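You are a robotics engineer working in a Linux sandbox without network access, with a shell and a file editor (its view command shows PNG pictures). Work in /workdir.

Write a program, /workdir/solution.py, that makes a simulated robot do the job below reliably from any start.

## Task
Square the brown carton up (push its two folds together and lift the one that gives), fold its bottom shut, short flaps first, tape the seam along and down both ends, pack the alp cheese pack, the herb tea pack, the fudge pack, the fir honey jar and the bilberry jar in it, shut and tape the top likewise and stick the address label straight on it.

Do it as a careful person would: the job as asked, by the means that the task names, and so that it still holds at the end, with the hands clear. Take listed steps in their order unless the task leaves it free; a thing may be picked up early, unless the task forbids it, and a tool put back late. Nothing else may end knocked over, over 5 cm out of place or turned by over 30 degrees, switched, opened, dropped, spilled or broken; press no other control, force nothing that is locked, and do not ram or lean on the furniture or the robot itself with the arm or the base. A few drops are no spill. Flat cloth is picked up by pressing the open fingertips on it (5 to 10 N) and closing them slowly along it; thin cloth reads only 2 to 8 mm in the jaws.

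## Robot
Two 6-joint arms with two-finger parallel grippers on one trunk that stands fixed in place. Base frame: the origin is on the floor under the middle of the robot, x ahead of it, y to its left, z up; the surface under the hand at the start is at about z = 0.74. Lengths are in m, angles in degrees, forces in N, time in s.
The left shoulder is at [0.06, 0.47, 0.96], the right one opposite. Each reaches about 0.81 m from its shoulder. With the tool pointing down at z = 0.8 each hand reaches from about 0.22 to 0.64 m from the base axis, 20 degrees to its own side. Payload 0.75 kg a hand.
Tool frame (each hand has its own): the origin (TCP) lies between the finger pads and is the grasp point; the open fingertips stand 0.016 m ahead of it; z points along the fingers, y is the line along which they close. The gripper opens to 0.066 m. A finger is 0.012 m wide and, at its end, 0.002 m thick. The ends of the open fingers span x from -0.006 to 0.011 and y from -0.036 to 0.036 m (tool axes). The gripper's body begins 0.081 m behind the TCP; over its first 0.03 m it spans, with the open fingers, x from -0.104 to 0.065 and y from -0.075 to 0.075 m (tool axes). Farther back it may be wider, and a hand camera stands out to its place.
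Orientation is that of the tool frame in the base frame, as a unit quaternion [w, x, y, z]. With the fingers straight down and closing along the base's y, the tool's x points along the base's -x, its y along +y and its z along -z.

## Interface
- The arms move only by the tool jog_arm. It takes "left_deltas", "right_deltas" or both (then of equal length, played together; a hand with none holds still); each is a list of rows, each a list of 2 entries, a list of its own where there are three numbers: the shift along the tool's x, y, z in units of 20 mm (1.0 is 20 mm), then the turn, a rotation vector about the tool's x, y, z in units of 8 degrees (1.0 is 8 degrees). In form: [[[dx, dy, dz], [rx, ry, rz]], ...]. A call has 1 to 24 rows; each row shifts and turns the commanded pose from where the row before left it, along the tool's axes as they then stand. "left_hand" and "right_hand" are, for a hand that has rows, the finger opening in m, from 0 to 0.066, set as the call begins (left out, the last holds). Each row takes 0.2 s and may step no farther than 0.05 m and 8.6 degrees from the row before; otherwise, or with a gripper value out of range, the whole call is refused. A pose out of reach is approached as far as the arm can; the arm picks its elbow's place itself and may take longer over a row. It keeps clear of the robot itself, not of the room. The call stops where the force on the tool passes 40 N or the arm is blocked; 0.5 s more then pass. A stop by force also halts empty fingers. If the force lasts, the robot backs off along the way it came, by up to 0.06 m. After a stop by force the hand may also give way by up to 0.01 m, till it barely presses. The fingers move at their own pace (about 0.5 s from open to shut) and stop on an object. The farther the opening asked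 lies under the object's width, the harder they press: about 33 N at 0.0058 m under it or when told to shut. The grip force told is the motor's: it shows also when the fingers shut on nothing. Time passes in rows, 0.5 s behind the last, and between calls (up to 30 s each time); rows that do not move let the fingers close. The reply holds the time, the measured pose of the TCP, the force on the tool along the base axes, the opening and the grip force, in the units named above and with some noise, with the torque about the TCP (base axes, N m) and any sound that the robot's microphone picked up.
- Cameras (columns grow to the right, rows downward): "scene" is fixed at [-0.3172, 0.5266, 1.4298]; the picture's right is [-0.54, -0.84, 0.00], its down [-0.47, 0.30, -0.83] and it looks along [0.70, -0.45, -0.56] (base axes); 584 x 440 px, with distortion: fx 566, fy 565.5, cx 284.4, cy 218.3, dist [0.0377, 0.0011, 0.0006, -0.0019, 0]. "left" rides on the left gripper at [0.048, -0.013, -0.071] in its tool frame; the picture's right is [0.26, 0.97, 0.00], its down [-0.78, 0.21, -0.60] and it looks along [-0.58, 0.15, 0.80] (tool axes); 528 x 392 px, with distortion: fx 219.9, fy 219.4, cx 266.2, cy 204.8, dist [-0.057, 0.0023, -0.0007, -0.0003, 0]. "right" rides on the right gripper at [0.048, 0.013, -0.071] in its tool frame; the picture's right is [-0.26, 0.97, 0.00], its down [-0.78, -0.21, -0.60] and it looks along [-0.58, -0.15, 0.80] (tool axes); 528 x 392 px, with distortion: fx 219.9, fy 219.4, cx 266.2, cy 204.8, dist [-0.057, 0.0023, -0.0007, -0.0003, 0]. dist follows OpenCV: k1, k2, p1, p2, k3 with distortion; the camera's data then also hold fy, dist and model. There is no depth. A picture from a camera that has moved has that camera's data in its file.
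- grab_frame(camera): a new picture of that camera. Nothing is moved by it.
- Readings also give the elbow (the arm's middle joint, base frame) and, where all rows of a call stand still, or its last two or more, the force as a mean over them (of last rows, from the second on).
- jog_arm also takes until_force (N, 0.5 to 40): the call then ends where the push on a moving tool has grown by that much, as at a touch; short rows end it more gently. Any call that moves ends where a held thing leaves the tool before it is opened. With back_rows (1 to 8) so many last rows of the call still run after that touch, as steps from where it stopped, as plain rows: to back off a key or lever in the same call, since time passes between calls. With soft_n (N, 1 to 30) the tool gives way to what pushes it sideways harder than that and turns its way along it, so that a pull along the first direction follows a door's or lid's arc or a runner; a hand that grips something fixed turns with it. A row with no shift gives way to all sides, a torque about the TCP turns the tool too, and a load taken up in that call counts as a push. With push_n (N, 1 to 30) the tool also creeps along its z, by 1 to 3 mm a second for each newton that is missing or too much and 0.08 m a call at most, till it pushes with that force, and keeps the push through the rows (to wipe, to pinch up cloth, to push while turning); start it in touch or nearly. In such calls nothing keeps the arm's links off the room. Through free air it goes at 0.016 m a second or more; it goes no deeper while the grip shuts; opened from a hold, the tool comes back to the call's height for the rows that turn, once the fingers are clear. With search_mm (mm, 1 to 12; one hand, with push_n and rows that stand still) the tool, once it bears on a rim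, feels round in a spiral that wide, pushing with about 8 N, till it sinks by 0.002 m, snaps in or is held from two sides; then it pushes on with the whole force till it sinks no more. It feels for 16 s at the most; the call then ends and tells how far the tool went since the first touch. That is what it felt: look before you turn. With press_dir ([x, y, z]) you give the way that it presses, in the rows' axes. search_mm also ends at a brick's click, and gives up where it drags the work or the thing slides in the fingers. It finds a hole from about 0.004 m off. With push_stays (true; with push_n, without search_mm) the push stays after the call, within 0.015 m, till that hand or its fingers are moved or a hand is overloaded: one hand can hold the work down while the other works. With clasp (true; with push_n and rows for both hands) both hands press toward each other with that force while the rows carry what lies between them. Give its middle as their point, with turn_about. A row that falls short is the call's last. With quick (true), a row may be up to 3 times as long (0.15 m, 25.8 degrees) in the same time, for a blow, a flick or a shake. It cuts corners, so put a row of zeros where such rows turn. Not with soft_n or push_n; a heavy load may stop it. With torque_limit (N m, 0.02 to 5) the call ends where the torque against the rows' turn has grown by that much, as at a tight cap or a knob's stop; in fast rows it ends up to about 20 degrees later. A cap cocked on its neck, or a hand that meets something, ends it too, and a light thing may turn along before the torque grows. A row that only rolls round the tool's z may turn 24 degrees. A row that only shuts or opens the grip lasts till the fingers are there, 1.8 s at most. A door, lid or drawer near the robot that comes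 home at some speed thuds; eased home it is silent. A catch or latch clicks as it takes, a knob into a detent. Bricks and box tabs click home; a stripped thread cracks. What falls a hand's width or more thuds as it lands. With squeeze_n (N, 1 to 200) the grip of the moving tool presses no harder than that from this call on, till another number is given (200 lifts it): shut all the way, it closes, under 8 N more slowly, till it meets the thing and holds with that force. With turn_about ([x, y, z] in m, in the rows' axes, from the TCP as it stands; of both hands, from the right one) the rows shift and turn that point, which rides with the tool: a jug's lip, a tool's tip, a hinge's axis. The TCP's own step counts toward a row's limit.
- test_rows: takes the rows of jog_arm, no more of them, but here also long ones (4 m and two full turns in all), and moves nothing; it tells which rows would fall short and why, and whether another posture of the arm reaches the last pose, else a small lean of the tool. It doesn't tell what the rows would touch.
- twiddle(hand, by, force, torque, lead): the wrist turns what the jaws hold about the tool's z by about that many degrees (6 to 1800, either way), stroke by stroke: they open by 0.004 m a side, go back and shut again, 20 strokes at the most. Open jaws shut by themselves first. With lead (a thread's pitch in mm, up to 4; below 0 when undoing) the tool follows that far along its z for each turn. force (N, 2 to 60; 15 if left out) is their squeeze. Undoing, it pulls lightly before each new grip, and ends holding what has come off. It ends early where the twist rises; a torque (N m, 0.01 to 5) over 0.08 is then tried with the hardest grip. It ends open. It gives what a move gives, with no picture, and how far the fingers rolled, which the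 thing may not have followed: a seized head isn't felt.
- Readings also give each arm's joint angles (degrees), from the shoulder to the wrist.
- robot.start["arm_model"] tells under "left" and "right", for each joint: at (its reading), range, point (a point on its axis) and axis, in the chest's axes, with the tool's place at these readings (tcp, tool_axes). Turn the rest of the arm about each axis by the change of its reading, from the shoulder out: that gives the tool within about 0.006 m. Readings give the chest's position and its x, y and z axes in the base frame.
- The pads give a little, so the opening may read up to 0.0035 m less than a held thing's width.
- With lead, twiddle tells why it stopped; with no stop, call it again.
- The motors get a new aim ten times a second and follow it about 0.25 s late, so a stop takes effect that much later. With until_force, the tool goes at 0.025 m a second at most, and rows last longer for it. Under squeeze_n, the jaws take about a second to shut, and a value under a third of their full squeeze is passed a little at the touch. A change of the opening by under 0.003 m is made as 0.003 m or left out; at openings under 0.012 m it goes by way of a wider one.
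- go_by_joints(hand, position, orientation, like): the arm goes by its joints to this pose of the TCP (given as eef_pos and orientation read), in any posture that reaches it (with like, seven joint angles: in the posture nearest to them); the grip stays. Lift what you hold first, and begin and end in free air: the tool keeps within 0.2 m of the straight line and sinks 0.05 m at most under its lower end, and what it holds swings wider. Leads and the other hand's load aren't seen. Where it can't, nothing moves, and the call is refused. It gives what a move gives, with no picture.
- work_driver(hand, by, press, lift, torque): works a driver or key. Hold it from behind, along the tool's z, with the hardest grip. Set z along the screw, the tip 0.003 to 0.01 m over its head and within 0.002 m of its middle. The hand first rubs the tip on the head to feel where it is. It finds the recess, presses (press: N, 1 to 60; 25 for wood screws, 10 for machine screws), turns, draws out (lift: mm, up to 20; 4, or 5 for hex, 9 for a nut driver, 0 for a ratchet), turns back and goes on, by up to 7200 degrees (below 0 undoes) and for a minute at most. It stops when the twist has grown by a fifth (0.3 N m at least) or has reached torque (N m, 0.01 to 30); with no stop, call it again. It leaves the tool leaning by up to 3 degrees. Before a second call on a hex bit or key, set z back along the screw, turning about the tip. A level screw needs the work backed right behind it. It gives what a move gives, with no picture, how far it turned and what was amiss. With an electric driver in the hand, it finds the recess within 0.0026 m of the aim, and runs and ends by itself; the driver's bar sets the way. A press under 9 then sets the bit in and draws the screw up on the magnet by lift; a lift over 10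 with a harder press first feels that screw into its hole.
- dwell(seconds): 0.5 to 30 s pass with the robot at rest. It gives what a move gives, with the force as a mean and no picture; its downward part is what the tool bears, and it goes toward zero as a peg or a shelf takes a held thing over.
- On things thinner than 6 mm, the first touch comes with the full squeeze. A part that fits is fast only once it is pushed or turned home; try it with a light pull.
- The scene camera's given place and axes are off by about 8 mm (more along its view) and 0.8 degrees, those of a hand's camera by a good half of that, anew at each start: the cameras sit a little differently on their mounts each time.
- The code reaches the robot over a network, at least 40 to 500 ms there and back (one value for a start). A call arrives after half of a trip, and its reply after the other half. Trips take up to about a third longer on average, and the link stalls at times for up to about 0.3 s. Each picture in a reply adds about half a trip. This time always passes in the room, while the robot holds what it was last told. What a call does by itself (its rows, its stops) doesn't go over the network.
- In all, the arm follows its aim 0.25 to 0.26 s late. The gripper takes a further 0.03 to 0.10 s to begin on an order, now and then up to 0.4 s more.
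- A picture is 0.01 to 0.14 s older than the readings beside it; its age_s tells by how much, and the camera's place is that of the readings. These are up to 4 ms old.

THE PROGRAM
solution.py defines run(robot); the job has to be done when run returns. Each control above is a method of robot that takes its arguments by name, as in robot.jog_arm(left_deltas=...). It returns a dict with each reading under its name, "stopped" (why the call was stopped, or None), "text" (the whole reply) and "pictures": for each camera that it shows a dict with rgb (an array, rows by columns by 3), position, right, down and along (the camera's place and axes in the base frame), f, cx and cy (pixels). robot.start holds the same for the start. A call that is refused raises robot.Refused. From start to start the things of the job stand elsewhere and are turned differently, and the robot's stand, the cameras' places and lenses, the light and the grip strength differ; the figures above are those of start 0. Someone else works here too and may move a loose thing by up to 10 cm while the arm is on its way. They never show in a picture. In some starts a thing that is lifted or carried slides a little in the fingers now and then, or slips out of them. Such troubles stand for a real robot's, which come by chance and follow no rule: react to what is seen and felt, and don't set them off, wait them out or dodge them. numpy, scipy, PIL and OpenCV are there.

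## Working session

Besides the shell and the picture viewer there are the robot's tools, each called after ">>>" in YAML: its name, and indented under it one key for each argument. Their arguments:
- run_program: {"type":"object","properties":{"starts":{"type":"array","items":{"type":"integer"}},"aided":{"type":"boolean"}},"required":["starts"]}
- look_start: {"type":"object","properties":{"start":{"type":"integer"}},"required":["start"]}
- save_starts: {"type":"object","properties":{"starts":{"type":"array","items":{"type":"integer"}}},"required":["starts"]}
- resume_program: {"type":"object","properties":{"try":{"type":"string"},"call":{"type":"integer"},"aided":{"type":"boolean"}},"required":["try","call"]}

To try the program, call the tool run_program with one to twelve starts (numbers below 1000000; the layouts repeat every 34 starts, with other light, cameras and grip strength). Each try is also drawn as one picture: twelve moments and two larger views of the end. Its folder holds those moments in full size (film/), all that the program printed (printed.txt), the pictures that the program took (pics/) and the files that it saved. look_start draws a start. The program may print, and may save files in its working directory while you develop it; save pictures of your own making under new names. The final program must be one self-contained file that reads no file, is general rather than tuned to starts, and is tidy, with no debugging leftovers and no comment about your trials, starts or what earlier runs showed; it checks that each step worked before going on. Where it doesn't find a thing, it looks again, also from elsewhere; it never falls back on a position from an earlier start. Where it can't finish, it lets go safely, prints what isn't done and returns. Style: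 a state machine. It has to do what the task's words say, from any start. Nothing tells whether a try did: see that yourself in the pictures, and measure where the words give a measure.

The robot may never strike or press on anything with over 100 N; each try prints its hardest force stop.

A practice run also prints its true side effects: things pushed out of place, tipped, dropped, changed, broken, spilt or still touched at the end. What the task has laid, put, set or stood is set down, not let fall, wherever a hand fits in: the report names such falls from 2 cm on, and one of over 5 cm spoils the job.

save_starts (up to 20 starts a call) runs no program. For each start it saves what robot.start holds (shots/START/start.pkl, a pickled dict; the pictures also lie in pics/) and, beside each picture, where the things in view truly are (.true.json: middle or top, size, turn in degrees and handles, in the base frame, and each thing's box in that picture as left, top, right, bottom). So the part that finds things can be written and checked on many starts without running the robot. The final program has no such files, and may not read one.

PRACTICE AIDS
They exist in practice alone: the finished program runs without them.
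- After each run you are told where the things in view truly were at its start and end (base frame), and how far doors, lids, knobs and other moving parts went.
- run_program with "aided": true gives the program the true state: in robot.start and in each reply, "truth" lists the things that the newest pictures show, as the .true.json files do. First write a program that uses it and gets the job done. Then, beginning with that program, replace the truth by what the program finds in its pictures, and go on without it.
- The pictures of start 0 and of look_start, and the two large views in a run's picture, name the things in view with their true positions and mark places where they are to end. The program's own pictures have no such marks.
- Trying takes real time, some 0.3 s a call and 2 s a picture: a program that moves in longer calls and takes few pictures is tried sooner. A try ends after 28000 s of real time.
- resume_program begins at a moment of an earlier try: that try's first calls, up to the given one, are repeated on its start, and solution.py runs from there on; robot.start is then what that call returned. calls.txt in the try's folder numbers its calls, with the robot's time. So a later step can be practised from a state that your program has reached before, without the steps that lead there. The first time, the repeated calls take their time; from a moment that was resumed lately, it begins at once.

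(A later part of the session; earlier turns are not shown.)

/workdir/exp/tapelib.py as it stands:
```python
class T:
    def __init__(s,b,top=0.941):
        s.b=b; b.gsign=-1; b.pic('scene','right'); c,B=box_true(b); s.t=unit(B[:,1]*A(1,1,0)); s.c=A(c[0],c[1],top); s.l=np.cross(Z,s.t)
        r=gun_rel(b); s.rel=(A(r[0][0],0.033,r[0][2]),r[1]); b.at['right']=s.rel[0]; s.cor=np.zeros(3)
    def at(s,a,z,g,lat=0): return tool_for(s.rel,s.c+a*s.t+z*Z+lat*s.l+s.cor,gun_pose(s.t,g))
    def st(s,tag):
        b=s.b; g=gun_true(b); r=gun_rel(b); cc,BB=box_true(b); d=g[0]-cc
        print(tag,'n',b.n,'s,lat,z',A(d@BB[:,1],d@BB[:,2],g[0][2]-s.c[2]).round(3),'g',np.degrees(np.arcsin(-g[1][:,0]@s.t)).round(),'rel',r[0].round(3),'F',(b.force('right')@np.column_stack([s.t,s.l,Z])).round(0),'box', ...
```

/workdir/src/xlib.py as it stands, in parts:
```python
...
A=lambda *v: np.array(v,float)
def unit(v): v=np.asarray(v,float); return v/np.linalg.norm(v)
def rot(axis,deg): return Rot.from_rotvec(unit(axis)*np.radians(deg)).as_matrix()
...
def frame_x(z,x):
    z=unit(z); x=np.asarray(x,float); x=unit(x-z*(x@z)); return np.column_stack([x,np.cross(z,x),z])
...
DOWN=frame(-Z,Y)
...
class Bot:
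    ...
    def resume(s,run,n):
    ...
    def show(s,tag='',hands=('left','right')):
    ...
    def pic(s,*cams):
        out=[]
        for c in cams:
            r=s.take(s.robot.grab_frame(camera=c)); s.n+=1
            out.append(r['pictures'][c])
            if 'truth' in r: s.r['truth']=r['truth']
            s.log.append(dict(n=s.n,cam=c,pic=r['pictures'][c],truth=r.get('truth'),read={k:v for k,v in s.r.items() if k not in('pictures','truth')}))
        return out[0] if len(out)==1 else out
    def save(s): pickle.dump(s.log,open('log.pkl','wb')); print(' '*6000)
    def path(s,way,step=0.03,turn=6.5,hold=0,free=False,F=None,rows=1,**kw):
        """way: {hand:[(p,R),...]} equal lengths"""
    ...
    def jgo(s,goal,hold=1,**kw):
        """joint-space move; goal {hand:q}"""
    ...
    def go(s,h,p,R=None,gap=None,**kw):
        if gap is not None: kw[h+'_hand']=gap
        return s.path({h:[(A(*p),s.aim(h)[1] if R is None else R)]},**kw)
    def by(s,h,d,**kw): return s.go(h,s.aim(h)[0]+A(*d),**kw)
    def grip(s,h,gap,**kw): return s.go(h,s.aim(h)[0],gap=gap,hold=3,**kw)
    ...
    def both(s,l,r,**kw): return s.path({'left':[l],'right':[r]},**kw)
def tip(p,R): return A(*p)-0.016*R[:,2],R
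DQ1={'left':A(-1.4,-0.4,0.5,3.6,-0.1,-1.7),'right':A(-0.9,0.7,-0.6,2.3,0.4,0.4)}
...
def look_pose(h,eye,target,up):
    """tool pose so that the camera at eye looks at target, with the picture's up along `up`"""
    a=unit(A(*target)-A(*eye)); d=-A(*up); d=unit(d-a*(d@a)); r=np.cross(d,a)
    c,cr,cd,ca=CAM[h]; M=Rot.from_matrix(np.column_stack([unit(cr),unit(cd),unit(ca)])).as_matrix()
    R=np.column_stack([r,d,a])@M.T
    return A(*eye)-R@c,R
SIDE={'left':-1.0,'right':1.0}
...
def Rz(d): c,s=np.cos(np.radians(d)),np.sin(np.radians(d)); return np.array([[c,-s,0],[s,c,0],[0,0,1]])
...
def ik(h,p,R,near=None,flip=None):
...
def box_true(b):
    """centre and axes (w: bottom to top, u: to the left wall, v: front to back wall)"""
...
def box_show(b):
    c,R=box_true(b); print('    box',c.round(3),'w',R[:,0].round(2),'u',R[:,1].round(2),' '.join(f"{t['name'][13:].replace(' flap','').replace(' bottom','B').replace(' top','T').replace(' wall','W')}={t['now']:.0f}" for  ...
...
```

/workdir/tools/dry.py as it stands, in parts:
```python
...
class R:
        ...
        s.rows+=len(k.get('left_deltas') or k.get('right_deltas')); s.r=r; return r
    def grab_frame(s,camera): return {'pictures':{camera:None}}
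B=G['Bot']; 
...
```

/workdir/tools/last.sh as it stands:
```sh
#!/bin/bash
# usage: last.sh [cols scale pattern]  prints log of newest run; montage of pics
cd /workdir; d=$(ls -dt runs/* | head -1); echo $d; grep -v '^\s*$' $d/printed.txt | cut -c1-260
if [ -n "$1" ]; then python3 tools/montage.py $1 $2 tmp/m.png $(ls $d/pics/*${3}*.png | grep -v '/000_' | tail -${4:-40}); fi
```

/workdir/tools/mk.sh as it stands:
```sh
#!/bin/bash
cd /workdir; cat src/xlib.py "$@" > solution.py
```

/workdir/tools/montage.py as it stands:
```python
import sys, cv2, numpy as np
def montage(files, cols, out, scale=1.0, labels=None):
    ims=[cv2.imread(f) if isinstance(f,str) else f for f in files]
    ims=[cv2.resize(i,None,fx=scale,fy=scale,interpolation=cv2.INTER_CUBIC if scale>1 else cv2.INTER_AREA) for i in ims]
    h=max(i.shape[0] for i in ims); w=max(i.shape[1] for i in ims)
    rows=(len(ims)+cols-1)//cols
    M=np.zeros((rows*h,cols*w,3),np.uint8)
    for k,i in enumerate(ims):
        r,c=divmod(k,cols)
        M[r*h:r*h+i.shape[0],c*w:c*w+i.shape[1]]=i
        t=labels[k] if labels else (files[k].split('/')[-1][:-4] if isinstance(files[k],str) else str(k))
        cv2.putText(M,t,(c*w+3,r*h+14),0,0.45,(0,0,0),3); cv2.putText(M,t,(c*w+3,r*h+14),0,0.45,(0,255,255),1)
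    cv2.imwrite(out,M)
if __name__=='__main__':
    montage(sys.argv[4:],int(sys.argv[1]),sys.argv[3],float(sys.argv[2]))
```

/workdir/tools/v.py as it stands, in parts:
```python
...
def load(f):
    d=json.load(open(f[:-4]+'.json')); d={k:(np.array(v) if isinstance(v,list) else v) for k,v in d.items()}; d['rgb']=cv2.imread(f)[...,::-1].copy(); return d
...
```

>>> resume_program:
  try: "031_start1"
  call: 176
  aided: true

```text
start 1: the program crashed; ended at 382 s after 24 calls; force stops 0; side effects: w carton back bottom is still touched; w tape gun is still touched; picture: runs/032_start1/film.png
truly, at the start (base frame, m): brown carton middle [0.418, 0.085, 0.742], turned -90.0 degrees; alp cheese pack middle [0.353, 0.302, 0.761], turned 19.0 degrees; brown carton inside top [0.368, 0.085, 0.828], turned -90.0 degrees; herb tea pack middle [0.52, 0.42, 0.762], turned -135.0 degrees; fudge pack middle [0.486, 0.273, 0.756], turned 155.0 degrees; fir honey jar middle [0.382, 0.494, 0.764], turned -117.0 degrees; bilberry jar middle [0.268, 0.436, 0.764], turned 41.0 degrees; address label middle [0.393, -0.45, 0.815], turned -90.0 degrees; brown carton back bottom flap middle [0.319, -0.085, 0.752], turned to 0.0 degrees (shut 90.0, open 0.0); brown carton back wall middle [0.418, -0.085, 0.752], turned to 178.0 degrees (shut 90.0, open 0.0); brown carton front bottom flap middle [0.319, 0.085, 0.742], turned to 0.0 degrees (shut 90.0, open 0.0); brown carton left bottom flap middle [0.323, 0.12, 0.749], turned to 0.0 degrees (shut 90.0, open 0.0); brown carton left wall middle [0.418, 0.12, 0.749], turned to 2.0 degrees (shut 90.0, open 0.0); brown carton back top flap middle [0.517, -0.085, 0.752], turned to 0.0 degrees (shut 90.0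, open 0.0); brown carton front top flap middle [0.517, 0.085, 0.742], turned to 0.0 degrees (shut 90.0, open 0.0); brown carton left top flap middle [0.513, 0.12, 0.749], turned to 0.0 degrees (shut 90.0, open 0.0)
truly, at the end (base frame, m): alp cheese pack middle [0.347, 0.323, 0.761], turned -4.0 degrees; brown carton inside top [0.358, -0.081, 0.931], turned -24.0 degrees; herb tea pack middle [0.52, 0.42, 0.762], turned -135.0 degrees; fudge pack middle [0.486, 0.273, 0.756], turned 155.0 degrees; fir honey jar middle [0.382, 0.494, 0.764], turned -117.0 degrees; bilberry jar middle [0.268, 0.436, 0.764], turned 41.0 degrees; address label middle [0.393, -0.45, 0.815], turned -90.0 degrees; brown carton back bottom flap middle [0.37, -0.039, 0.937], turned to 90.3 degrees (shut 90.0, open 0.0); brown carton back wall middle [0.387, 0.001, 0.881], turned to 87.9 degrees (shut 90.0, open 0.0); red tape gun middle [0.403, -0.098, 1.071], turned 156.0 degrees; brown carton right bottom flap middle [0.427, -0.113, 0.933], turned to 90.0 degrees (shut 90.0, open 0.0); brown carton front bottom flap middle [0.341, -0.121, 0.937], turned to 90.2 degrees (shut 90.0, open 0.0); brown carton left wall middle [0.244, -0.031, 0.881], turned to 92.1 degrees (shut 90.0, open 0.0); brown carton right wall middle [0.467, -0.129, 0.881], turned to 92.1 degrees (shut 90.0, open 0.0); brown carton back top flap middle [0.388, 0.002, 0.783], turned to -1.8 degrees (shut 90.0, open 0.0); brown carton left top flap middle [0.244, -0.031, 0.787], turned to 0.0 degrees (shut 90.0, open 0.0)
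truly, parts that move: brown carton back bottom flap turns from 90 (shut) to 0 (open) degrees: 0 at the start, 0 to 90.3 on the way, 90.3 at the end; brown carton back wall turns from 90 (shut) to 0 (open) degrees: 178 at the start, 87.9 to 178 on the way, 87.9 at the end; brown carton front bottom flap turns from 90 (shut) to 0 (open) degrees: 0 at the start, 0 to 90.3 on the way, 90.2 at the end; brown carton left bottom flap turns from 90 (shut) to 0 (open) degrees: 0 at the start, 0 to 90.2 on the way, 90 at the end; brown carton left wall turns from 90 (shut) to 0 (open) degrees: 2 at the start, 2 to 92.1 on the way, 92.1 at the end; brown carton back top flap turns from 90 (shut) to 0 (open) degrees: 0 at the start, -2.6 to 0 on the way, -1.8 at the end; brown carton front top flap turns from 90 (shut) to 0 (open) degrees: 0 at the start, 0 to 0 on the way, 0 at the end; brown carton left top flap turns from 90 (shut) to 0 (open) degrees: 0 at the start, 0 to 0 on the way, 0 at the end
                                                                                                                                                                                                                                                                                                                                                                                                                                                                                                                                                                                                                                                                                                                                                                                                                                                                                                                                                                                                                                                                                                                                                                                                                                                                                                                                                                                                                                                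                                                                               
Traceback (most recent call last):
  File "solution.py", line 229, in run
    b.path({'right':[k.at(-0.1,0.08,0),(A(0.43,-0.36,1.05),Rz(-112)@DOWN@Rz(180)),(A(0.35,-0.4,1.0),Rz(-60)@DOWN@Rz(180)),(A(0.3,-0.36,0.9),DOWN@Rz(180))]}); b.grip('right',0.066); k.st('dropped')
    ~~~~~~^^^^^^^^^^^^^^^^^^^^^^^^^^^^^^^^^^^^^^^^^^^^^^^^^^^^^^^^^^^^^^^^^^^^^^^^^^^^^^^^^^^^^^^^^^^^^^^^^^^^^^^^^^^^^^^^^^^^^^^^^^^^^^^^^^^^^^^^^^^^^^^^^^
  File "solution.py", line 84, in path
    if m<0: s.save(); raise RuntimeError(f'unreachable {h} row {i}/{len(seq[h])} {p} q={q} m={m}')
                      ^^^^^^^^^^^^^^^^^^^^^^^^^^^^^^^^^^^^^^^^^^^^^^^^^^^^^^^^^^^^^^^^^^^^^^^^^^^^
RuntimeError: unreachable right row 5/35 [ 0.4761 -0.1128  1.2244] q=[ 34.058   33.5726  13.7123  18.4933  97.4869 -25.4946] m=-2.806863383791769
```

```bash
cd /workdir; tools/last.sh 2 1.0 '' 2 | sed 's/box.*90\.[0-9] 90\.[0-9]//'
```

```text
runs/032_start1
start n 178 s,lat,z [ 0.134  0.002 -0.039] g 51.0 rel [0.136 0.038 0.149] F [ 4. -1. -2.]  
(-0.03, 52, 6) n 179 s,lat,z [ 0.132 -0.001 -0.042] g 53.0 rel [0.133 0.045 0.15 ] F [ 1.  4. -5.]   heard:rip
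(-0.01, 52, 6) n 180 s,lat,z [ 0.134 -0.002 -0.027] g 54.0 rel [0.133 0.047 0.149] F [ 4.  0. -8.]   heard:rip
(-0.045, 52, 6) n 181 s,lat,z [ 0.133 -0.002 -0.056] g 54.0 rel [0.133 0.046 0.15 ] F [ 7.  0. -2.]   heard:rip
(-0.045, 52, 9) n 182 s,lat,z [ 0.132 -0.006 -0.057] g 54.0 rel [0.135 0.048 0.148] F [ 9. -3. -3.]  
(-0.01, 52, 9) n 183 s,lat,z [ 0.134 -0.018 -0.028] g 53.0 rel [0.14  0.056 0.141] F [ 6.  0. -7.]   heard:rip
(-0.01, 70, 6) n 184 s,lat,z [ 0.135 -0.011 -0.033] g 68.0 rel [0.141 0.055 0.142] F [-1.  6. -3.]  
(-0.045, 70, 6) n 185 s,lat,z [ 0.134 -0.009 -0.064] g 69.0 rel [0.139 0.053 0.144] F [ 7. -2. -2.]   heard:rip
up n 187 s,lat,z [ 0.171 -0.003  0.012] g 47.0 rel [0.14  0.054 0.142] F [-0.  1. -7.]  
up n 188 s,lat,z [0.025 0.003 0.035] g -2.0 rel [0.135 0.053 0.148] F [ 2.  6. -8.]   heard:snap, rip, snap
('down', 0) n 189 s,lat,z [0.004 0.006 0.009] g 3.0 rel [0.134 0.034 0.155] F [-2. -4. 10.]   heard:rip
('along', 0) n 190 s,lat,z [0.065 0.005 0.01 ] g 4.0 rel [0.134 0.033 0.156] F [-2. -4. 10.]   heard:rip, rip
up n 192 s,lat,z [0.002 0.008 0.032] g -17.0 rel [0.135 0.036 0.155] F [ 5.  6. -9.]  
('down', -20) n 193 s,lat,z [0.007 0.003 0.009] g -18.0 rel [0.138 0.042 0.151] F [-5. -6.  8.]   heard:snap, rip
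('along', -20) n 194 s,lat,z [ 0.076 -0.001  0.009] g -18.0 rel [0.139 0.043 0.15 ] F [-4. -5.  7.]   heard:rip, rip
up n 196 s,lat,z [0.002 0.005 0.03 ] g -31.0 rel [0.137 0.036 0.155] F [ 7.  6. -9.]  
('down', -35) n 197 s,lat,z [0.008 0.004 0.008] g -34.0 rel [0.139 0.045 0.151] F [-7. -7.  6.]   heard:snap, rip
('along', -35) n 198 s,lat,z [0.077 0.001 0.009] g -34.0 rel [0.138 0.047 0.15 ] F [-4. -5.  6.]   heard:rip, rip
Traceback (most recent call last):
  File "solution.py", line 229, in run
    b.path({'right':[k.at(-0.1,0.08,0),(A(0.43,-0.36,1.05),Rz(-112)@DOWN@Rz(180)),(A(0.35,-0.4,1.0),Rz(-60)@DOWN@Rz(180)),(A(0.3,-0.36,0.9),DOWN@Rz(180))]}); b.grip('right',0.066); k.st('dropped')
    ~~~~~~^^^^^^^^^^^^^^^^^^^^^^^^^^^^^^^^^^^^^^^^^^^^^^^^^^^^^^^^^^^^^^^^^^^^^^^^^^^^^^^^^^^^^^^^^^^^^^^^^^^^^^^^^^^^^^^^^^^^^^^^^^^^^^^^^^^^^^^^^^^^^^^^^^
  File "solution.py", line 84, in path
    if m<0: s.save(); raise RuntimeError(f'unreachable {h} row {i}/{len(seq[h])} {p} q={q} m={m}')
                      ^^^^^^^^^^^^^^^^^^^^^^^^^^^^^^^^^^^^^^^^^^^^^^^^^^^^^^^^^^^^^^^^^^^^^^^^^^^^
RuntimeError: unreachable right row 5/35 [ 0.4761 -0.1128  1.2244] q=[ 34.058   33.5726  13.7123  18.4933  97.4869 -25.4946] m=-2.806863383791769
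```

View /workdir/tmp/m.png

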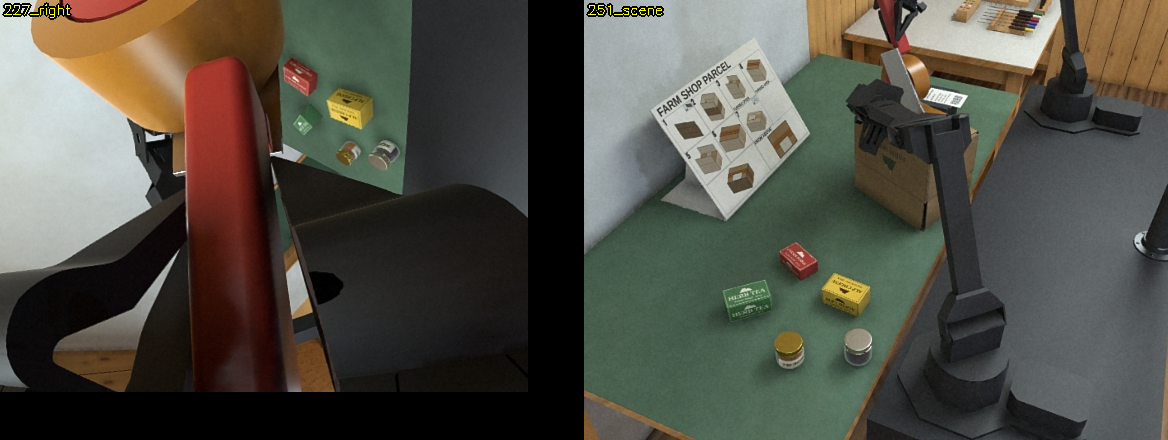

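```bash
cd /workdir; cat > exp/e19.py <<'EOF'
def run(robot):
    b=Bot(robot,DQ1).resume('032_start1',198); k=T(b); t=k.t; k.rel=(A(0.138,0.04,0.15),k.rel[1]); k.st('start')
    b.go('right',*k.at(0.06,0.04,-20),hold=1,F={'right':(0,0,0)})
    b.go('right',*k.at(-0.05,0.04,10,0.055),hold=1);k.st('side')
    b.go('right',*k.at(-0.05,0.0125,10,0.055),step=0.005,hold=1,F={'right':-6*Z}); k.st('down')
    b.go('right',*k.at(0.04,0.0125,15,0.055),step=0.006,hold=1); k.st('along')
    b.go('right',*k.at(0.04,0.05,15,0.055),hold=1,F={'right':(0,0,0)}); k.st('up')
    b.jgo({'right':ik('right',A(0.33,-0.35,1.12),Rz(-100)@DOWN@Rz(180),b.qt['right'])[0]})
    b.jgo({'right':ik('right',A(0.22,-0.5,1.0),Rz(-80)@DOWN@Rz(180),b.qt['right'])[0]}); b.grip('right',0.066)
    b.by('left',(0,0.02,0.08),F={'left':(0,0,0)})
    b.jgo({'right':ik('right',A(0.3,-0.4,1.05),DOWN)[0],'left':ik('left',A(0.3,0.6,1.0),DOWN)[0]})
    b.jgo({'right':ik('right',*look_pose('right',(0.53,-0.29,1.03),(0.47,-0.14,0.83),Z),b.qt['right'])[0]}); b.pic('right','scene')
    b.save()
EOF
tools/mk.sh exp/tapelib.py exp/e19.py; python3 tools/dry.py 032_start1 198 m
```

```text
Traceback (most recent call last):
  File "/workdir/tools/dry.py", line 37, in <module>
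    r=R(); G['run'](r); print('dry ok: calls',r.calls,'secs',r.rows*.2+r.calls*.8)
           ~~~~~~~~^^^
  File "/workdir/solution.py", line 226, in run
    b.by('left',(0,0.02,0.08),F={'left':(0,0,0)})
    ~~~~^^^^^^^^^^^^^^^^^^^^^^^^^^^^^^^^^^^^^^^^^
  File "/workdir/solution.py", line 122, in by
    def by(s,h,d,**kw): return s.go(h,s.aim(h)[0]+A(*d),**kw)
                               ~~~~^^^^^^^^^^^^^^^^^^^^^^^^^^
  File "/workdir/solution.py", line 121, in go
    return s.path({h:[(A(*p),s.aim(h)[1] if R is None else R)]},**kw)
           ~~~~~~^^^^^^^^^^^^^^^^^^^^^^^^^^^^^^^^^^^^^^^^^^^^^^^^^^^^
  File "/workdir/solution.py", line 85, in path
    return s.play(Q,free,F=F,ramp=len(Q[hs[0]])-hold,**kw)
           ~~~~~~^^^^^^^^^^^^^^^^^^^^^^^^^^^^^^^^^^^^^^^^^
  File "/workdir/solution.py", line 98, in play
    s.take(s.robot.jog_arm(**args)); s.n+=1
           ~~~~~~~~~~~~~~~^^^^^^^^
  File "/workdir/tools/dry.py", line 18, in jog_arm
    assert np.linalg.norm(d)*.02<=0.05 and np.linalg.norm(w)*8<=8.6,(d,w)
           ^^^^^^^^^^^^^^^^^^^^^^^^^^^^^^^^^^^^^^^^^^^^^^^^^^^^^^^^
AssertionError: ([0.1538669592204558, 1.3292761908349944, -2.1327836281429557], [-0.20738247512452557, 0.2467645569611336, 0.1101775536983629])
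```

>>> resume_program:
  try: "032_start1"
  call: 198
  aided: true

```text
start 1: the program crashed; ended at 401 s after 11 calls; force stops 0; side effects: w carton back bottom is still touched; picture: runs/033_start1/film.png
truly, at the start (base frame, m): brown carton middle [0.418, 0.085, 0.742], turned -90.0 degrees; alp cheese pack middle [0.353, 0.302, 0.761], turned 19.0 degrees; brown carton inside top [0.368, 0.085, 0.828], turned -90.0 degrees; herb tea pack middle [0.52, 0.42, 0.762], turned -135.0 degrees; fudge pack middle [0.486, 0.273, 0.756], turned 155.0 degrees; fir honey jar middle [0.382, 0.494, 0.764], turned -117.0 degrees; bilberry jar middle [0.268, 0.436, 0.764], turned 41.0 degrees; address label middle [0.393, -0.45, 0.815], turned -90.0 degrees; brown carton back bottom flap middle [0.319, -0.085, 0.752], turned to 0.0 degrees (shut 90.0, open 0.0); brown carton back wall middle [0.418, -0.085, 0.752], turned to 178.0 degrees (shut 90.0, open 0.0); brown carton front bottom flap middle [0.319, 0.085, 0.742], turned to 0.0 degrees (shut 90.0, open 0.0); brown carton left bottom flap middle [0.323, 0.12, 0.749], turned to 0.0 degrees (shut 90.0, open 0.0); brown carton left wall middle [0.418, 0.12, 0.749], turned to 2.0 degrees (shut 90.0, open 0.0); brown carton back top flap middle [0.517, -0.085, 0.752], turned to 0.0 degrees (shut 90.0, open 0.0); brown carton front top flap middle [0.517, 0.085, 0.742], turned to 0.0 degrees (shut 90.0, open 0.0); brown carton left top flap middle [0.513, 0.12, 0.749], turned to 0.0 degrees (shut 90.0, open 0.0)
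truly, at the end (base frame, m): brown carton middle [0.324, -0.161, 0.881], turned -24.0 degrees; alp cheese pack middle [0.347, 0.323, 0.761], turned -4.0 degrees; brown carton inside top [0.358, -0.081, 0.931], turned -24.0 degrees; herb tea pack middle [0.52, 0.42, 0.762], turned -135.0 degrees; fudge pack middle [0.486, 0.273, 0.756], turned 155.0 degrees; fir honey jar middle [0.382, 0.494, 0.764], turned -117.0 degrees; bilberry jar middle [0.268, 0.436, 0.764], turned 41.0 degrees; address label middle [0.393, -0.45, 0.815], turned -90.0 degrees; brown carton back bottom flap middle [0.37, -0.039, 0.937], turned to 90.3 degrees (shut 90.0, open 0.0); brown carton back wall middle [0.387, 0.001, 0.881], turned to 87.9 degrees (shut 90.0, open 0.0); brown carton front bottom flap middle [0.341, -0.121, 0.937], turned to 90.2 degrees (shut 90.0, open 0.0); brown carton left wall middle [0.244, -0.031, 0.881], turned to 92.1 degrees (shut 90.0, open 0.0); brown carton back top flap middle [0.388, 0.002, 0.783], turned to -1.7 degrees (shut 90.0, open 0.0); brown carton left top flap middle [0.244, -0.031, 0.787], turned to 0.0 degrees (shut 90.0, open 0.0); brown carton right top flap middle [0.467, -0.129, 0.787], turned to -0.0 degrees (shut 90.0, open 0.0); brown carton front top flap middle [0.324, -0.159, 0.783], turned to 2.3 degrees (shut 90.0, open 0.0)
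truly, parts that move: brown carton back bottom flap turns from 90 (shut) to 0 (open) degrees: 0 at the start, 0 to 90.3 on the way, 90.3 at the end; brown carton back wall turns from 90 (shut) to 0 (open) degrees: 178 at the start, 87.9 to 178 on the way, 87.9 at the end; brown carton front bottom flap turns from 90 (shut) to 0 (open) degrees: 0 at the start, 0 to 90.2 on the way, 90.2 at the end; brown carton left bottom flap turns from 90 (shut) to 0 (open) degrees: 0 at the start, 0 to 0 on the way, 0 at the end; brown carton left wall turns from 90 (shut) to 0 (open) degrees: 2 at the start, 2 to 92.1 on the way, 92.1 at the end; brown carton back top flap turns from 90 (shut) to 0 (open) degrees: 0 at the start, -2.3 to 0 on the way, -1.7 at the end; brown carton front top flap turns from 90 (shut) to 0 (open) degrees: 0 at the start, 0 to 2.3 on the way, 2.3 at the end; brown carton left top flap turns from 90 (shut) to 0 (open) degrees: 0 at the start, 0 to 0 on the way, 0 at the end
start n 200 s,lat,z [0.077 0.001 0.008] g -34.0 rel [0.138 0.047 0.151] F [-5. -5.  5.] box [ 0.355 -0.08   0.881] [-0.  0. -1.] 90.3 90.2  heard:rip, rip
side n 202 s,lat,z [-0.053 -0.052  0.033] g 13.0 rel [0.135 0.035 0.155] F [-2. -5. -1.] box [ 0.355 -0.08   0.881] [-0.  0. -1.] 90.3 90.2  heard:snap
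down n 203 s,lat,z [-0.05  -0.056  0.01 ] g 13.0 rel [0.137 0.035 0.154] F [-2. -4. 10.] box [ 0.355 -0.08   0.881] [-0.  0. -1.] 90.3 90.2 
along n 204 s,lat,z [ 0.027 -0.059  0.01 ] g 19.0 rel [0.138 0.031 0.153] F [-1. -5.  8.] box [ 0.355 -0.08   0.881] [-0.  0. -1.] 90.3 90.2 
up n 205 s,lat,z [ 0.033 -0.054  0.044] g 19.0 rel [0.139 0.03  0.153] F [-1.  5. -8.] box [ 0.355 -0.08   0.881] [-0.  0. -1.] 90.3 90.2 
Traceback (most recent call last):
  File "solution.py", line 226, in run
    b.by('left',(0,0.02,0.08),F={'left':(0,0,0)})
    ~~~~^^^^^^^^^^^^^^^^^^^^^^^^^^^^^^^^^^^^^^^^^
  File "solution.py", line 122, in by
    def by(s,h,d,**kw): return s.go(h,s.aim(h)[0]+A(*d),**kw)
                               ~~~~^^^^^^^^^^^^^^^^^^^^^^^^^^
  File "solution.py", line 121, in go
    return s.path({h:[(A(*p),s.aim(h)[1] if R is None else R)]},**kw)
           ~~~~~~^^^^^^^^^^^^^^^^^^^^^^^^^^^^^^^^^^^^^^^^^^^^^^^^^^^^
  File "solution.py", line 85, in path
    return s.play(Q,free,F=F,ramp=len(Q[hs[0]])-hold,**kw)
           ~~~~~~^^^^^^^^^^^^^^^^^^^^^^^^^^^^^^^^^^^^^^^^^
  File "solution.py", line 98, in play
    s.take(s.robot.jog_arm(**args)); s.n+=1
           ~~~~~~~~~~~~~~~^^^^^^^^
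Refused: row 1 steps farther than a row can; nothing moved
```

```bash
cd /workdir; tools/last.sh 2 1.2 '' 2 | sed 's/box.*90\.[0-9] 90\.[0-9]//'
```

```text
runs/033_start1
start n 200 s,lat,z [0.077 0.001 0.008] g -34.0 rel [0.138 0.047 0.151] F [-5. -5.  5.]   heard:rip, rip
side n 202 s,lat,z [-0.053 -0.052  0.033] g 13.0 rel [0.135 0.035 0.155] F [-2. -5. -1.]   heard:snap
down n 203 s,lat,z [-0.05  -0.056  0.01 ] g 13.0 rel [0.137 0.035 0.154] F [-2. -4. 10.]  
along n 204 s,lat,z [ 0.027 -0.059  0.01 ] g 19.0 rel [0.138 0.031 0.153] F [-1. -5.  8.]  
up n 205 s,lat,z [ 0.033 -0.054  0.044] g 19.0 rel [0.139 0.03  0.153] F [-1.  5. -8.]  
Traceback (most recent call last):
  File "solution.py", line 226, in run
    b.by('left',(0,0.02,0.08),F={'left':(0,0,0)})
    ~~~~^^^^^^^^^^^^^^^^^^^^^^^^^^^^^^^^^^^^^^^^^
  File "solution.py", line 122, in by
    def by(s,h,d,**kw): return s.go(h,s.aim(h)[0]+A(*d),**kw)
                               ~~~~^^^^^^^^^^^^^^^^^^^^^^^^^^
  File "solution.py", line 121, in go
    return s.path({h:[(A(*p),s.aim(h)[1] if R is None else R)]},**kw)
           ~~~~~~^^^^^^^^^^^^^^^^^^^^^^^^^^^^^^^^^^^^^^^^^^^^^^^^^^^^
  File "solution.py", line 85, in path
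    return s.play(Q,free,F=F,ramp=len(Q[hs[0]])-hold,**kw)
           ~~~~~~^^^^^^^^^^^^^^^^^^^^^^^^^^^^^^^^^^^^^^^^^
  File "solution.py", line 98, in play
    s.take(s.robot.jog_arm(**args)); s.n+=1
           ~~~~~~~~~~~~~~~^^^^^^^^
Refused: row 1 steps farther than a row can; nothing moved
```

View /workdir/tmp/m.png

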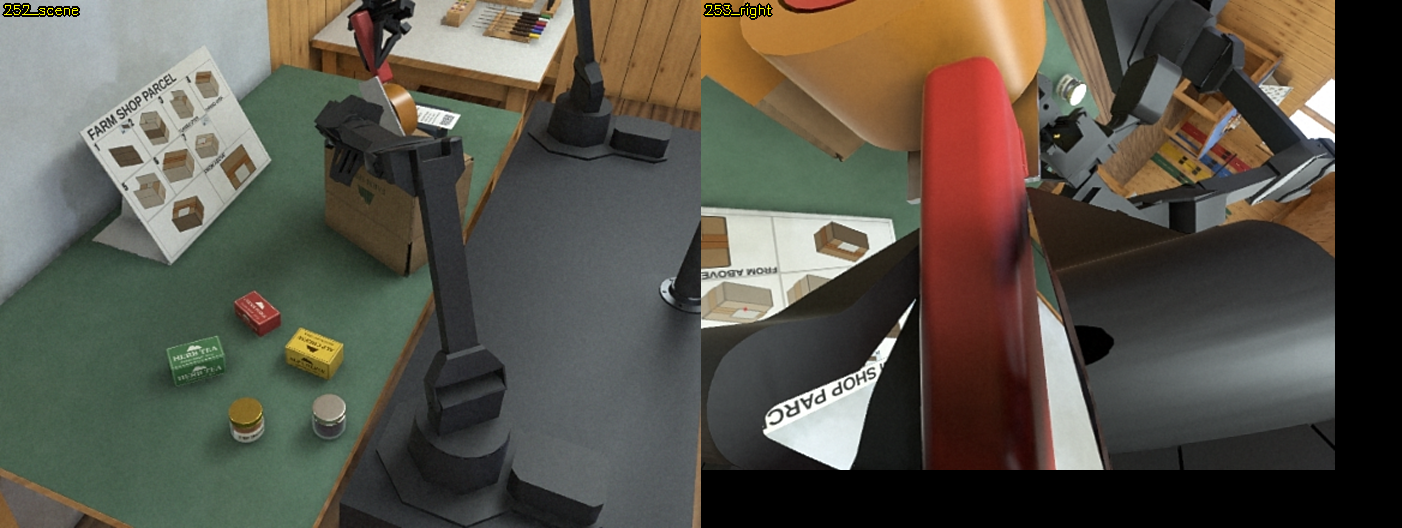

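```bash
cd /workdir; tail -4 runs/033_start1/calls.txt | cut -c1-100; cat > exp/e19.py <<'EOF'
def run(robot):
    b=Bot(robot,DQ1); b.n=209
    b.by('left',(0,0.02,0.08),step=0.015)
    b.jgo({'right':ik('right',A(0.3,-0.4,1.05),DOWN)[0],'left':ik('left',A(0.3,0.6,1.0),DOWN)[0]})
    b.jgo({'right':ik('right',*look_pose('right',(0.53,-0.29,1.03),(0.47,-0.14,0.83),Z),b.qt['right'])[0]}); b.pic('right','scene')
    b.save()
EOF
tools/mk.sh exp/tapelib.py exp/e19.py
```

```text
205 393.4 s jog_arm
206 396.7 s jog_arm
207 399.3 s jog_arm
208 401.0 s jog_arm
```

>>> resume_program:
  try: "033_start1"
  call: 208

```text
start 1: the program ran to its end; ended at 416 s after 6 calls; force stops 0; side effects: none; picture: runs/034_start1/film.png
truly, at the start (base frame, m): brown carton middle [0.418, 0.085, 0.742], turned -90.0 degrees; alp cheese pack middle [0.353, 0.302, 0.761], turned 19.0 degrees; brown carton inside top [0.368, 0.085, 0.828], turned -90.0 degrees; herb tea pack middle [0.52, 0.42, 0.762], turned -135.0 degrees; fudge pack middle [0.486, 0.273, 0.756], turned 155.0 degrees; fir honey jar middle [0.382, 0.494, 0.764], turned -117.0 degrees; bilberry jar middle [0.268, 0.436, 0.764], turned 41.0 degrees; address label middle [0.393, -0.45, 0.815], turned -90.0 degrees; brown carton back bottom flap middle [0.319, -0.085, 0.752], turned to 0.0 degrees (shut 90.0, open 0.0); brown carton back wall middle [0.418, -0.085, 0.752], turned to 178.0 degrees (shut 90.0, open 0.0); brown carton front bottom flap middle [0.319, 0.085, 0.742], turned to 0.0 degrees (shut 90.0, open 0.0); brown carton left bottom flap middle [0.323, 0.12, 0.749], turned to 0.0 degrees (shut 90.0, open 0.0); brown carton left wall middle [0.418, 0.12, 0.749], turned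 to 2.0 degrees (shut 90.0, open 0.0); brown carton back top flap middle [0.517, -0.085, 0.752], turned to 0.0 degrees (shut 90.0, open 0.0); brown carton front top flap middle [0.517, 0.085, 0.742], turned to 0.0 degrees (shut 90.0, open 0.0); brown carton left top flap middle [0.513, 0.12, 0.749], turned to 0.0 degrees (shut 90.0, open 0.0)
truly, at the end (base frame, m): brown carton middle [0.32, -0.149, 0.881], turned -23.0 degrees; alp cheese pack middle [0.347, 0.323, 0.761], turned -4.0 degrees; brown carton inside top [0.354, -0.069, 0.931], turned -23.0 degrees; herb tea pack middle [0.52, 0.42, 0.762], turned -135.0 degrees; fudge pack middle [0.486, 0.273, 0.756], turned 155.0 degrees; fir honey jar middle [0.382, 0.494, 0.764], turned -117.0 degrees; bilberry jar middle [0.268, 0.436, 0.764], turned 41.0 degrees; address label middle [0.393, -0.45, 0.815], turned -90.0 degrees; brown carton right wall middle [0.463, -0.115, 0.881], turned to 92.1 degrees (shut 90.0, open 0.0); brown carton right bottom flap middle [0.422, -0.1, 0.933], turned to 90.0 degrees (shut 90.0, open 0.0); brown carton front bottom flap middle [0.337, -0.109, 0.937], turned to 90.2 degrees (shut 90.0, open 0.0); brown carton right top flap middle [0.463, -0.115, 0.787], turned to -0.0 degrees (shut 90.0, open 0.0); brown carton back bottom flap middle [0.365, -0.026, 0.937], turned to 90.3 degrees (shut 90.0, open 0.0); brown carton front top flap middle [0.32, -0.148, 0.783], turned to 0.6 degrees (shut 90.0, open 0.0); brown carton back wall middle [0.382, 0.014, 0.881], turned to 87.9 degrees (shut 90.0, open 0.0); label feeder middle [0.419, -0.45, 0.777], turned -90.0 degrees
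truly, parts that move: brown carton back bottom flap turns from 90 (shut) to 0 (open) degrees: 0 at the start, 0 to 90.3 on the way, 90.3 at the end; brown carton back wall turns from 90 (shut) to 0 (open) degrees: 178 at the start, 87.9 to 178 on the way, 87.9 at the end; brown carton front bottom flap turns from 90 (shut) to 0 (open) degrees: 0 at the start, 0 to 90.2 on the way, 90.2 at the end; brown carton left bottom flap turns from 90 (shut) to 0 (open) degrees: 0 at the start, 0 to 0 on the way, 0 at the end; brown carton left wall turns from 90 (shut) to 0 (open) degrees: 2 at the start, 2 to 92.1 on the way, 92.1 at the end; brown carton back top flap turns from 90 (shut) to 0 (open) degrees: 0 at the start, -1.9 to 1.1 on the way, 1.1 at the end; brown carton front top flap turns from 90 (shut) to 0 (open) degrees: 0 at the start, 0 to 0.6 on the way, 0.6 at the end; brown carton left top flap turns from 90 (shut) to 0 (open) degrees: 0 at the start, 0 to 0 on the way, 0 at the end
```

```bash
cd /workdir; tools/last.sh 2 1.3 '' 2 | tail -3
```

```text
runs/034_start1
```

View /workdir/tmp/m.png

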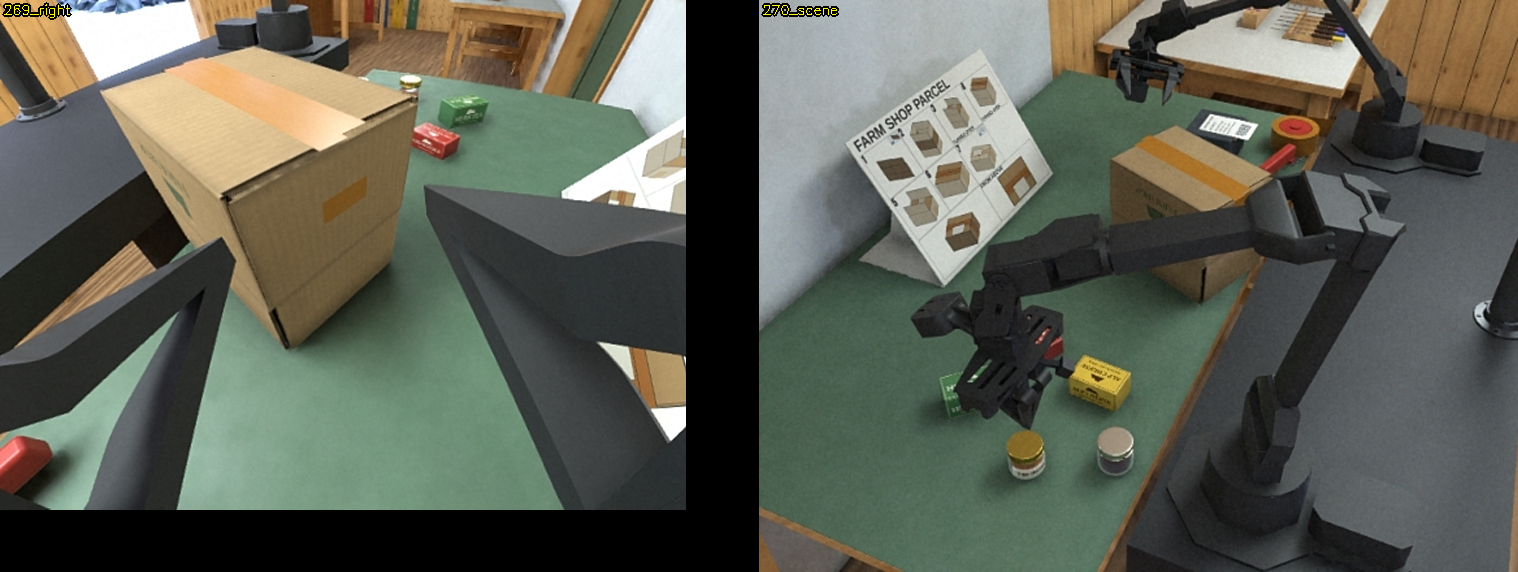

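```bash
cd /workdir; cat >> src/xlib.py <<'EOF'

def vhand(h,c,B,pitch,up,back=0.0,w=0.05,wc=0.02):
    """hand with a box corner in its open jaws; up: +1 camera toward the box's top"""
    s=-SIDE[h]; d=s*unit((0,0.1235,0.0885)); e=s*unit((0,0.0885,-0.1235))
    p=A(wc,0,0)+s*A(0,0.1235,0.0885)-d*(0.473*w-back)+e*0.161*w
    R=frame_x(-d,up*X); R=rot(np.cross(d,X),pitch)@R
    return tip(c+B@p,B@R)
def solve(h,poses,flip):
    q=ik(h,*poses[0],flip=flip)[0]; Q=[]; M=[]
    for p,R in poses:
        q,m=ik(h,p,R,q); Q.append(q); M.append(min(m,abs(q[4])-5))
    return np.array(Q),min(M)
def turn_path(c0,B0,sgn,mid,az_mid,c1,az1,pitch=35):
    d0=B0@unit((0,0.1235,0.0885)); az0=np.degrees(np.arctan2(d0[1],d0[0])); out=[]
    for k in np.linspace(0,1,6): out.append((c0+(mid-c0)*A(k*k,k*k,k),Rz((az_mid-az0)*k*k)@B0,-pitch*(1-0.5*k)))
    Bm=out[-1][1]; d=Rz(az_mid)@X
    for t in np.arange(6,181,6): out.append((mid,rot(d,sgn*t)@Bm,-0.5*pitch*np.cos(np.radians(t))))
    Be=out[-1][1]
    for k in np.linspace(0,1,7)[1:]: j=1-(1-k)**2; out.append((mid+(c1-mid)*A(j,j,k),Rz((az1-az_mid)*j)@Be,pitch*(0.5+0.5*k)))
    return out
EOF
cat > tmp/t.py <<'EOF'
exec(open('/workdir/src/xlib.py').read())
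u=Rz(157)@X; B0=np.column_stack([-Z,u,np.cross(-Z,u)]); c0=A(0.351,-0.068,0.8815)
print(vhand('left',c0,B0,-35,1)[1][:,2])
for azm in(90,105,120):
 for az1 in(90,120):
  for sgn in(1,-1):
    P=turn_path(c0,B0,sgn,A(0.37,-0.03,0.97),azm,A(0.37,-0.02,0.80),az1); o=f'{azm} {az1} {sgn}'
    for h in SIDE:
        o+=' | '+h[0]
        for up in(1,-1):
            for flip in(0,1):
                Q,m=solve(h,[vhand(h,c,B,p,up) for c,B,p in P],flip)
                if m>0: o+=f' up{up} f{flip} m{m:.0f} q6 {Q[0,5]:.0f}>{Q[-1,5]:.0f}'
    print(o)
EOF
python3 tmp/t.py; cat exp/e9d.py | head -30 | cut -c1-200 | grep -n "F=" | head -5
```

```text
[ 0.4265 -0.6994 -0.5736]
90 90 1 | l | r up1 f0 m32 q6 -126>38 up-1 f1 m23 q6 -126>38
90 90 -1 | l up1 f1 m16 q6 -12>-137 | r up1 f1 m23 q6 54>-142 up-1 f0 m32 q6 54>-142
90 120 1 | l | r up1 f0 m25 q6 -126>54 up-1 f1 m23 q6 -126>54
90 120 -1 | l | r up1 f1 m23 q6 54>-126 up-1 f0 m25 q6 54>-126
105 90 1 | l | r up1 f0 m32 q6 -126>38 up-1 f1 m13 q6 -126>38
105 90 -1 | l up1 f1 m16 q6 -12>-137 | r up1 f1 m12 q6 54>-142 up-1 f0 m32 q6 54>-142
105 120 1 | l | r up1 f0 m25 q6 -126>54 up-1 f1 m13 q6 -126>54
105 120 -1 | l | r up1 f1 m12 q6 54>-126 up-1 f0 m25 q6 54>-126
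120 90 1 | l | r up1 f0 m21 q6 -126>38
120 90 -1 | l up1 f1 m4 q6 -12>-137 | r up-1 f0 m19 q6 54>-142
120 120 1 | l | r up1 f0 m21 q6 -126>54
120 120 -1 | l | r up-1 f0 m19 q6 54>-126
11:    both(0.015,hold=1); both(0,rows=5,hold=2,F=f(3)); front('edge'); b.pic('right')
13:    both(0,0,step=0.005); both(0.02,rows=4,F=f(0)); both(0.04,0.08); b.pic('scene','left','right'); front('end')
```

```bash
cd /workdir; cat > exp/e20.py <<'EOF'
def run(robot):
    b=Bot(robot,DQ1).resume('034_start1',214); b.pic('scene','right'); c,B=box_true(b); box_show(b)
    UP={'left':1,'right':-1}; FL={'left':1,'right':0}
    hand=lambda h,c,B,p,back=0: vhand(h,c,B,p,UP[h],back)
    b.jgo({'right':ik('right',A(0.4,-0.42,1.1),DOWN)[0]})
    pre={h:ik(h,hand(h,c,B,-35,0.06)[0]+0.06*Z,hand(h,c,B,-35)[1],flip=FL[h])[0] for h in SIDE}; print(pre,b.qt)
    b.jgo({'left':np.r_[30,-15,100,pre['left'][3:]],'right':np.r_[0,0,80,pre['right'][3:]]},left_hand=0.05,right_hand=0.05)
    b.jgo(pre); b.both(*[hand(h,c,B,-35,0.02) for h in SIDE],hold=1); b.pic('scene','left','right'); box_show(b)
    def F(B,f): d=B@unit((0,0.1235,0.0885)); return {'left':-f*d,'right':f*d}
    b.both(*[hand(h,c,B,-35) for h in SIDE],rows=8,hold=2,F=F(B,7)); b.show('clasp'); box_show(b)
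    P=turn_path(c,B,-1,A(0.37,-0.03,0.97),90,A(0.37,-0.02,0.806),90)
    for a,e in((1,2),(2,6),(6,16),(16,26),(26,36),(36,41),(41,42)):
        b.path({h:[hand(h,*p) for p in P[a:e]] for h in SIDE},step=0.015,F=F(P[e-1][1],7),hold=1); b.pic('scene'); b.show(e); print(P[e-1][0],P[e-1][1][:,:2].T.ravel().round(2)); box_show(b)
    c,B,p=P[-1]; c=c-0.007*Z
    b.both(*[hand(h,c,B,p) for h in SIDE],rows=4,hold=2); b.both(*[hand(h,c,B,p,0.01) for h in SIDE],rows=6,F=F(B,0)); b.both(*[hand(h,c,B,p,0.06) for h in SIDE]); b.pic('scene','left','right'); box_show(b)
    b.save()
EOF
tools/mk.sh exp/e20.py; python3 - <<'EOF'
import pickle
L=pickle.load(open('/workdir/runs/034_start1/log.pkl','rb')); print([e['n'] for e in L])
EOF
tail -2 runs/034_start1/calls.txt
```

```text
[210, 211, 212, 213, 214, 215]
213 414.9 s grab_frame
214 415.4 s grab_frame
```

```bash
cd /workdir; sed -i "s/def grab_frame(s,camera): return {'pictures':{camera:None}}/def grab_frame(s,camera): return {'pictures':{camera:None}}\n    def dwell(s,seconds): return s.r/" tools/dry.py; BOX="[(A(0.351,-0.068,0.8815),np.column_stack([-Z,Rz(157)@X,Rz(67)@X]))]" python3 tools/dry.py 034_start1 214
```

```text
dry ok: calls 15 secs 41.0
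```

>>> resume_program:
  try: "034_start1"
  call: 214
  aided: true

```text
start 1: the program crashed; ended at 425 s after 5 calls; force stops 0; side effects: none; picture: runs/035_start1/film.png
truly, at the start (base frame, m): brown carton middle [0.418, 0.085, 0.742], turned -90.0 degrees; alp cheese pack middle [0.353, 0.302, 0.761], turned 19.0 degrees; brown carton inside top [0.368, 0.085, 0.828], turned -90.0 degrees; herb tea pack middle [0.52, 0.42, 0.762], turned -135.0 degrees; fudge pack middle [0.486, 0.273, 0.756], turned 155.0 degrees; fir honey jar middle [0.382, 0.494, 0.764], turned -117.0 degrees; bilberry jar middle [0.268, 0.436, 0.764], turned 41.0 degrees; address label middle [0.393, -0.45, 0.815], turned -90.0 degrees; brown carton back bottom flap middle [0.319, -0.085, 0.752], turned to 0.0 degrees (shut 90.0, open 0.0); brown carton back wall middle [0.418, -0.085, 0.752], turned to 178.0 degrees (shut 90.0, open 0.0); brown carton front bottom flap middle [0.319, 0.085, 0.742], turned to 0.0 degrees (shut 90.0, open 0.0); brown carton left bottom flap middle [0.323, 0.12, 0.749], turned to 0.0 degrees (shut 90.0, open 0.0); brown carton left wall middle [0.418, 0.12, 0.749], turned to 2.0 degrees (shut 90.0, open 0.0); brown carton back top flap middle [0.517, -0.085, 0.752], turned to 0.0 degrees (shut 90.0, open 0.0); brown carton front top flap middle [0.517, 0.085, 0.742], turned to 0.0 degrees (shut 90.0, open 0.0); brown carton left top flap middle [0.513, 0.12, 0.749], turned to 0.0 degrees (shut 90.0, open 0.0)
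truly, at the end (base frame, m): brown carton middle [0.32, -0.149, 0.881], turned -23.0 degrees; alp cheese pack middle [0.347, 0.323, 0.761], turned -4.0 degrees; brown carton inside top [0.354, -0.069, 0.931], turned -23.0 degrees; herb tea pack middle [0.52, 0.42, 0.762], turned -135.0 degrees; fudge pack middle [0.486, 0.273, 0.756], turned 155.0 degrees; fir honey jar middle [0.382, 0.494, 0.764], turned -117.0 degrees; bilberry jar middle [0.268, 0.436, 0.764], turned 41.0 degrees; address label middle [0.393, -0.45, 0.815], turned -90.0 degrees; brown carton right bottom flap middle [0.422, -0.1, 0.933], turned to 90.0 degrees (shut 90.0, open 0.0); brown carton front bottom flap middle [0.337, -0.109, 0.937], turned to 90.2 degrees (shut 90.0, open 0.0); brown carton right wall middle [0.463, -0.115, 0.881], turned to 92.1 degrees (shut 90.0, open 0.0); brown carton back bottom flap middle [0.365, -0.026, 0.937], turned to 90.3 degrees (shut 90.0, open 0.0); brown carton left bottom flap middle [0.279, -0.035, 0.933], turned to 90.0 degrees (shut 90.0, open 0.0); label feeder middle [0.419, -0.45, 0.777], turned -90.0 degrees; brown carton front top flap middle [0.32, -0.148, 0.783], turned to 0.6 degrees (shut 90.0, open 0.0); brown carton right top flap middle [0.463, -0.115, 0.787], turned to -0.0 degrees (shut 90.0, open 0.0)
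truly, parts that move: brown carton back bottom flap turns from 90 (shut) to 0 (open) degrees: 0 at the start, 0 to 90.3 on the way, 90.3 at the end; brown carton back wall turns from 90 (shut) to 0 (open) degrees: 178 at the start, 87.9 to 178 on the way, 87.9 at the end; brown carton front bottom flap turns from 90 (shut) to 0 (open) degrees: 0 at the start, 0 to 90.2 on the way, 90.2 at the end; brown carton left bottom flap turns from 90 (shut) to 0 (open) degrees: 0 at the start, 0 to 90 on the way, 90 at the end; brown carton left wall turns from 90 (shut) to 0 (open) degrees: 2 at the start, 2 to 92.1 on the way, 92.1 at the end; brown carton back top flap turns from 90 (shut) to 0 (open) degrees: 0 at the start, -1.7 to 1.1 on the way, 1.1 at the end; brown carton front top flap turns from 90 (shut) to 0 (open) degrees: 0 at the start, 0 to 0.6 on the way, 0.6 at the end; brown carton left top flap turns from 90 (shut) to 0 (open) degrees: 0 at the start, 0 to 0 on the way, 0 at the end
    box [ 0.35  -0.069  0.881] w [ 0. -0. -1.] u [-0.93  0.37 -0.  ] backB=90 backW=88 frontB=90 rightB=90 rightW=92
{'left': array([ 69.844 ,  -2.75  , 139.6409,  42.1648, -15.3214, -33.8492]), 'right': array([11.2905, 36.8801, 76.1809, 49.5673, 92.7998, 59.1243])} {'left': array([-28.4429, -15.0322, 117.6032,  -0.    ,  77.429 , -28.4429]), 'right': array([ 8.3659, -2.6596, 85.4711,  0.    , 97.1885,  8.3659])}
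Traceback (most recent call last):
  File "solution.py", line 236, in run
    b.jgo(pre); b.both(*[hand(h,c,B,-35,0.02) for h in SIDE],hold=1); b.pic('scene','left','right'); box_show(b)
    ~~~~~^^^^^
  File "solution.py", line 118, in jgo
    return s.play({h:Q[h][1:]+[goal[h]]*hold for h in goal},True,**kw)
           ~~~~~~^^^^^^^^^^^^^^^^^^^^^^^^^^^^^^^^^^^^^^^^^^^^^^^^^^^^^
  File "solution.py", line 98, in play
    s.take(s.robot.jog_arm(**args)); s.n+=1
           ~~~~~~~~~~~~~~~^^^^^^^^
Refused: row 1 steps farther than a row can; nothing moved
```

```bash
cd /workdir; tools/last.sh 4 0.6 '' 13 | cut -c1-200
```

```text
runs/035_start1
    box [ 0.35  -0.069  0.881] w [ 0. -0. -1.] u [-0.93  0.37 -0.  ] backB=90 backW=88 frontB=90 rightB=90 rightW=92
{'left': array([ 69.844 ,  -2.75  , 139.6409,  42.1648, -15.3214, -33.8492]), 'right': array([11.2905, 36.8801, 76.1809, 49.5673, 92.7998, 59.1243])} {'left': array([-28.4429, -15.0322, 117.6032,  -0.
Traceback (most recent call last):
  File "solution.py", line 236, in run
    b.jgo(pre); b.both(*[hand(h,c,B,-35,0.02) for h in SIDE],hold=1); b.pic('scene','left','right'); box_show(b)
    ~~~~~^^^^^
  File "solution.py", line 118, in jgo
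    return s.play({h:Q[h][1:]+[goal[h]]*hold for h in goal},True,**kw)
           ~~~~~~^^^^^^^^^^^^^^^^^^^^^^^^^^^^^^^^^^^^^^^^^^^^^^^^^^^^^
  File "solution.py", line 98, in play
    s.take(s.robot.jog_arm(**args)); s.n+=1
           ~~~~~~~~~~~~~~~^^^^^^^^
Refused: row 1 steps farther than a row can; nothing moved
```

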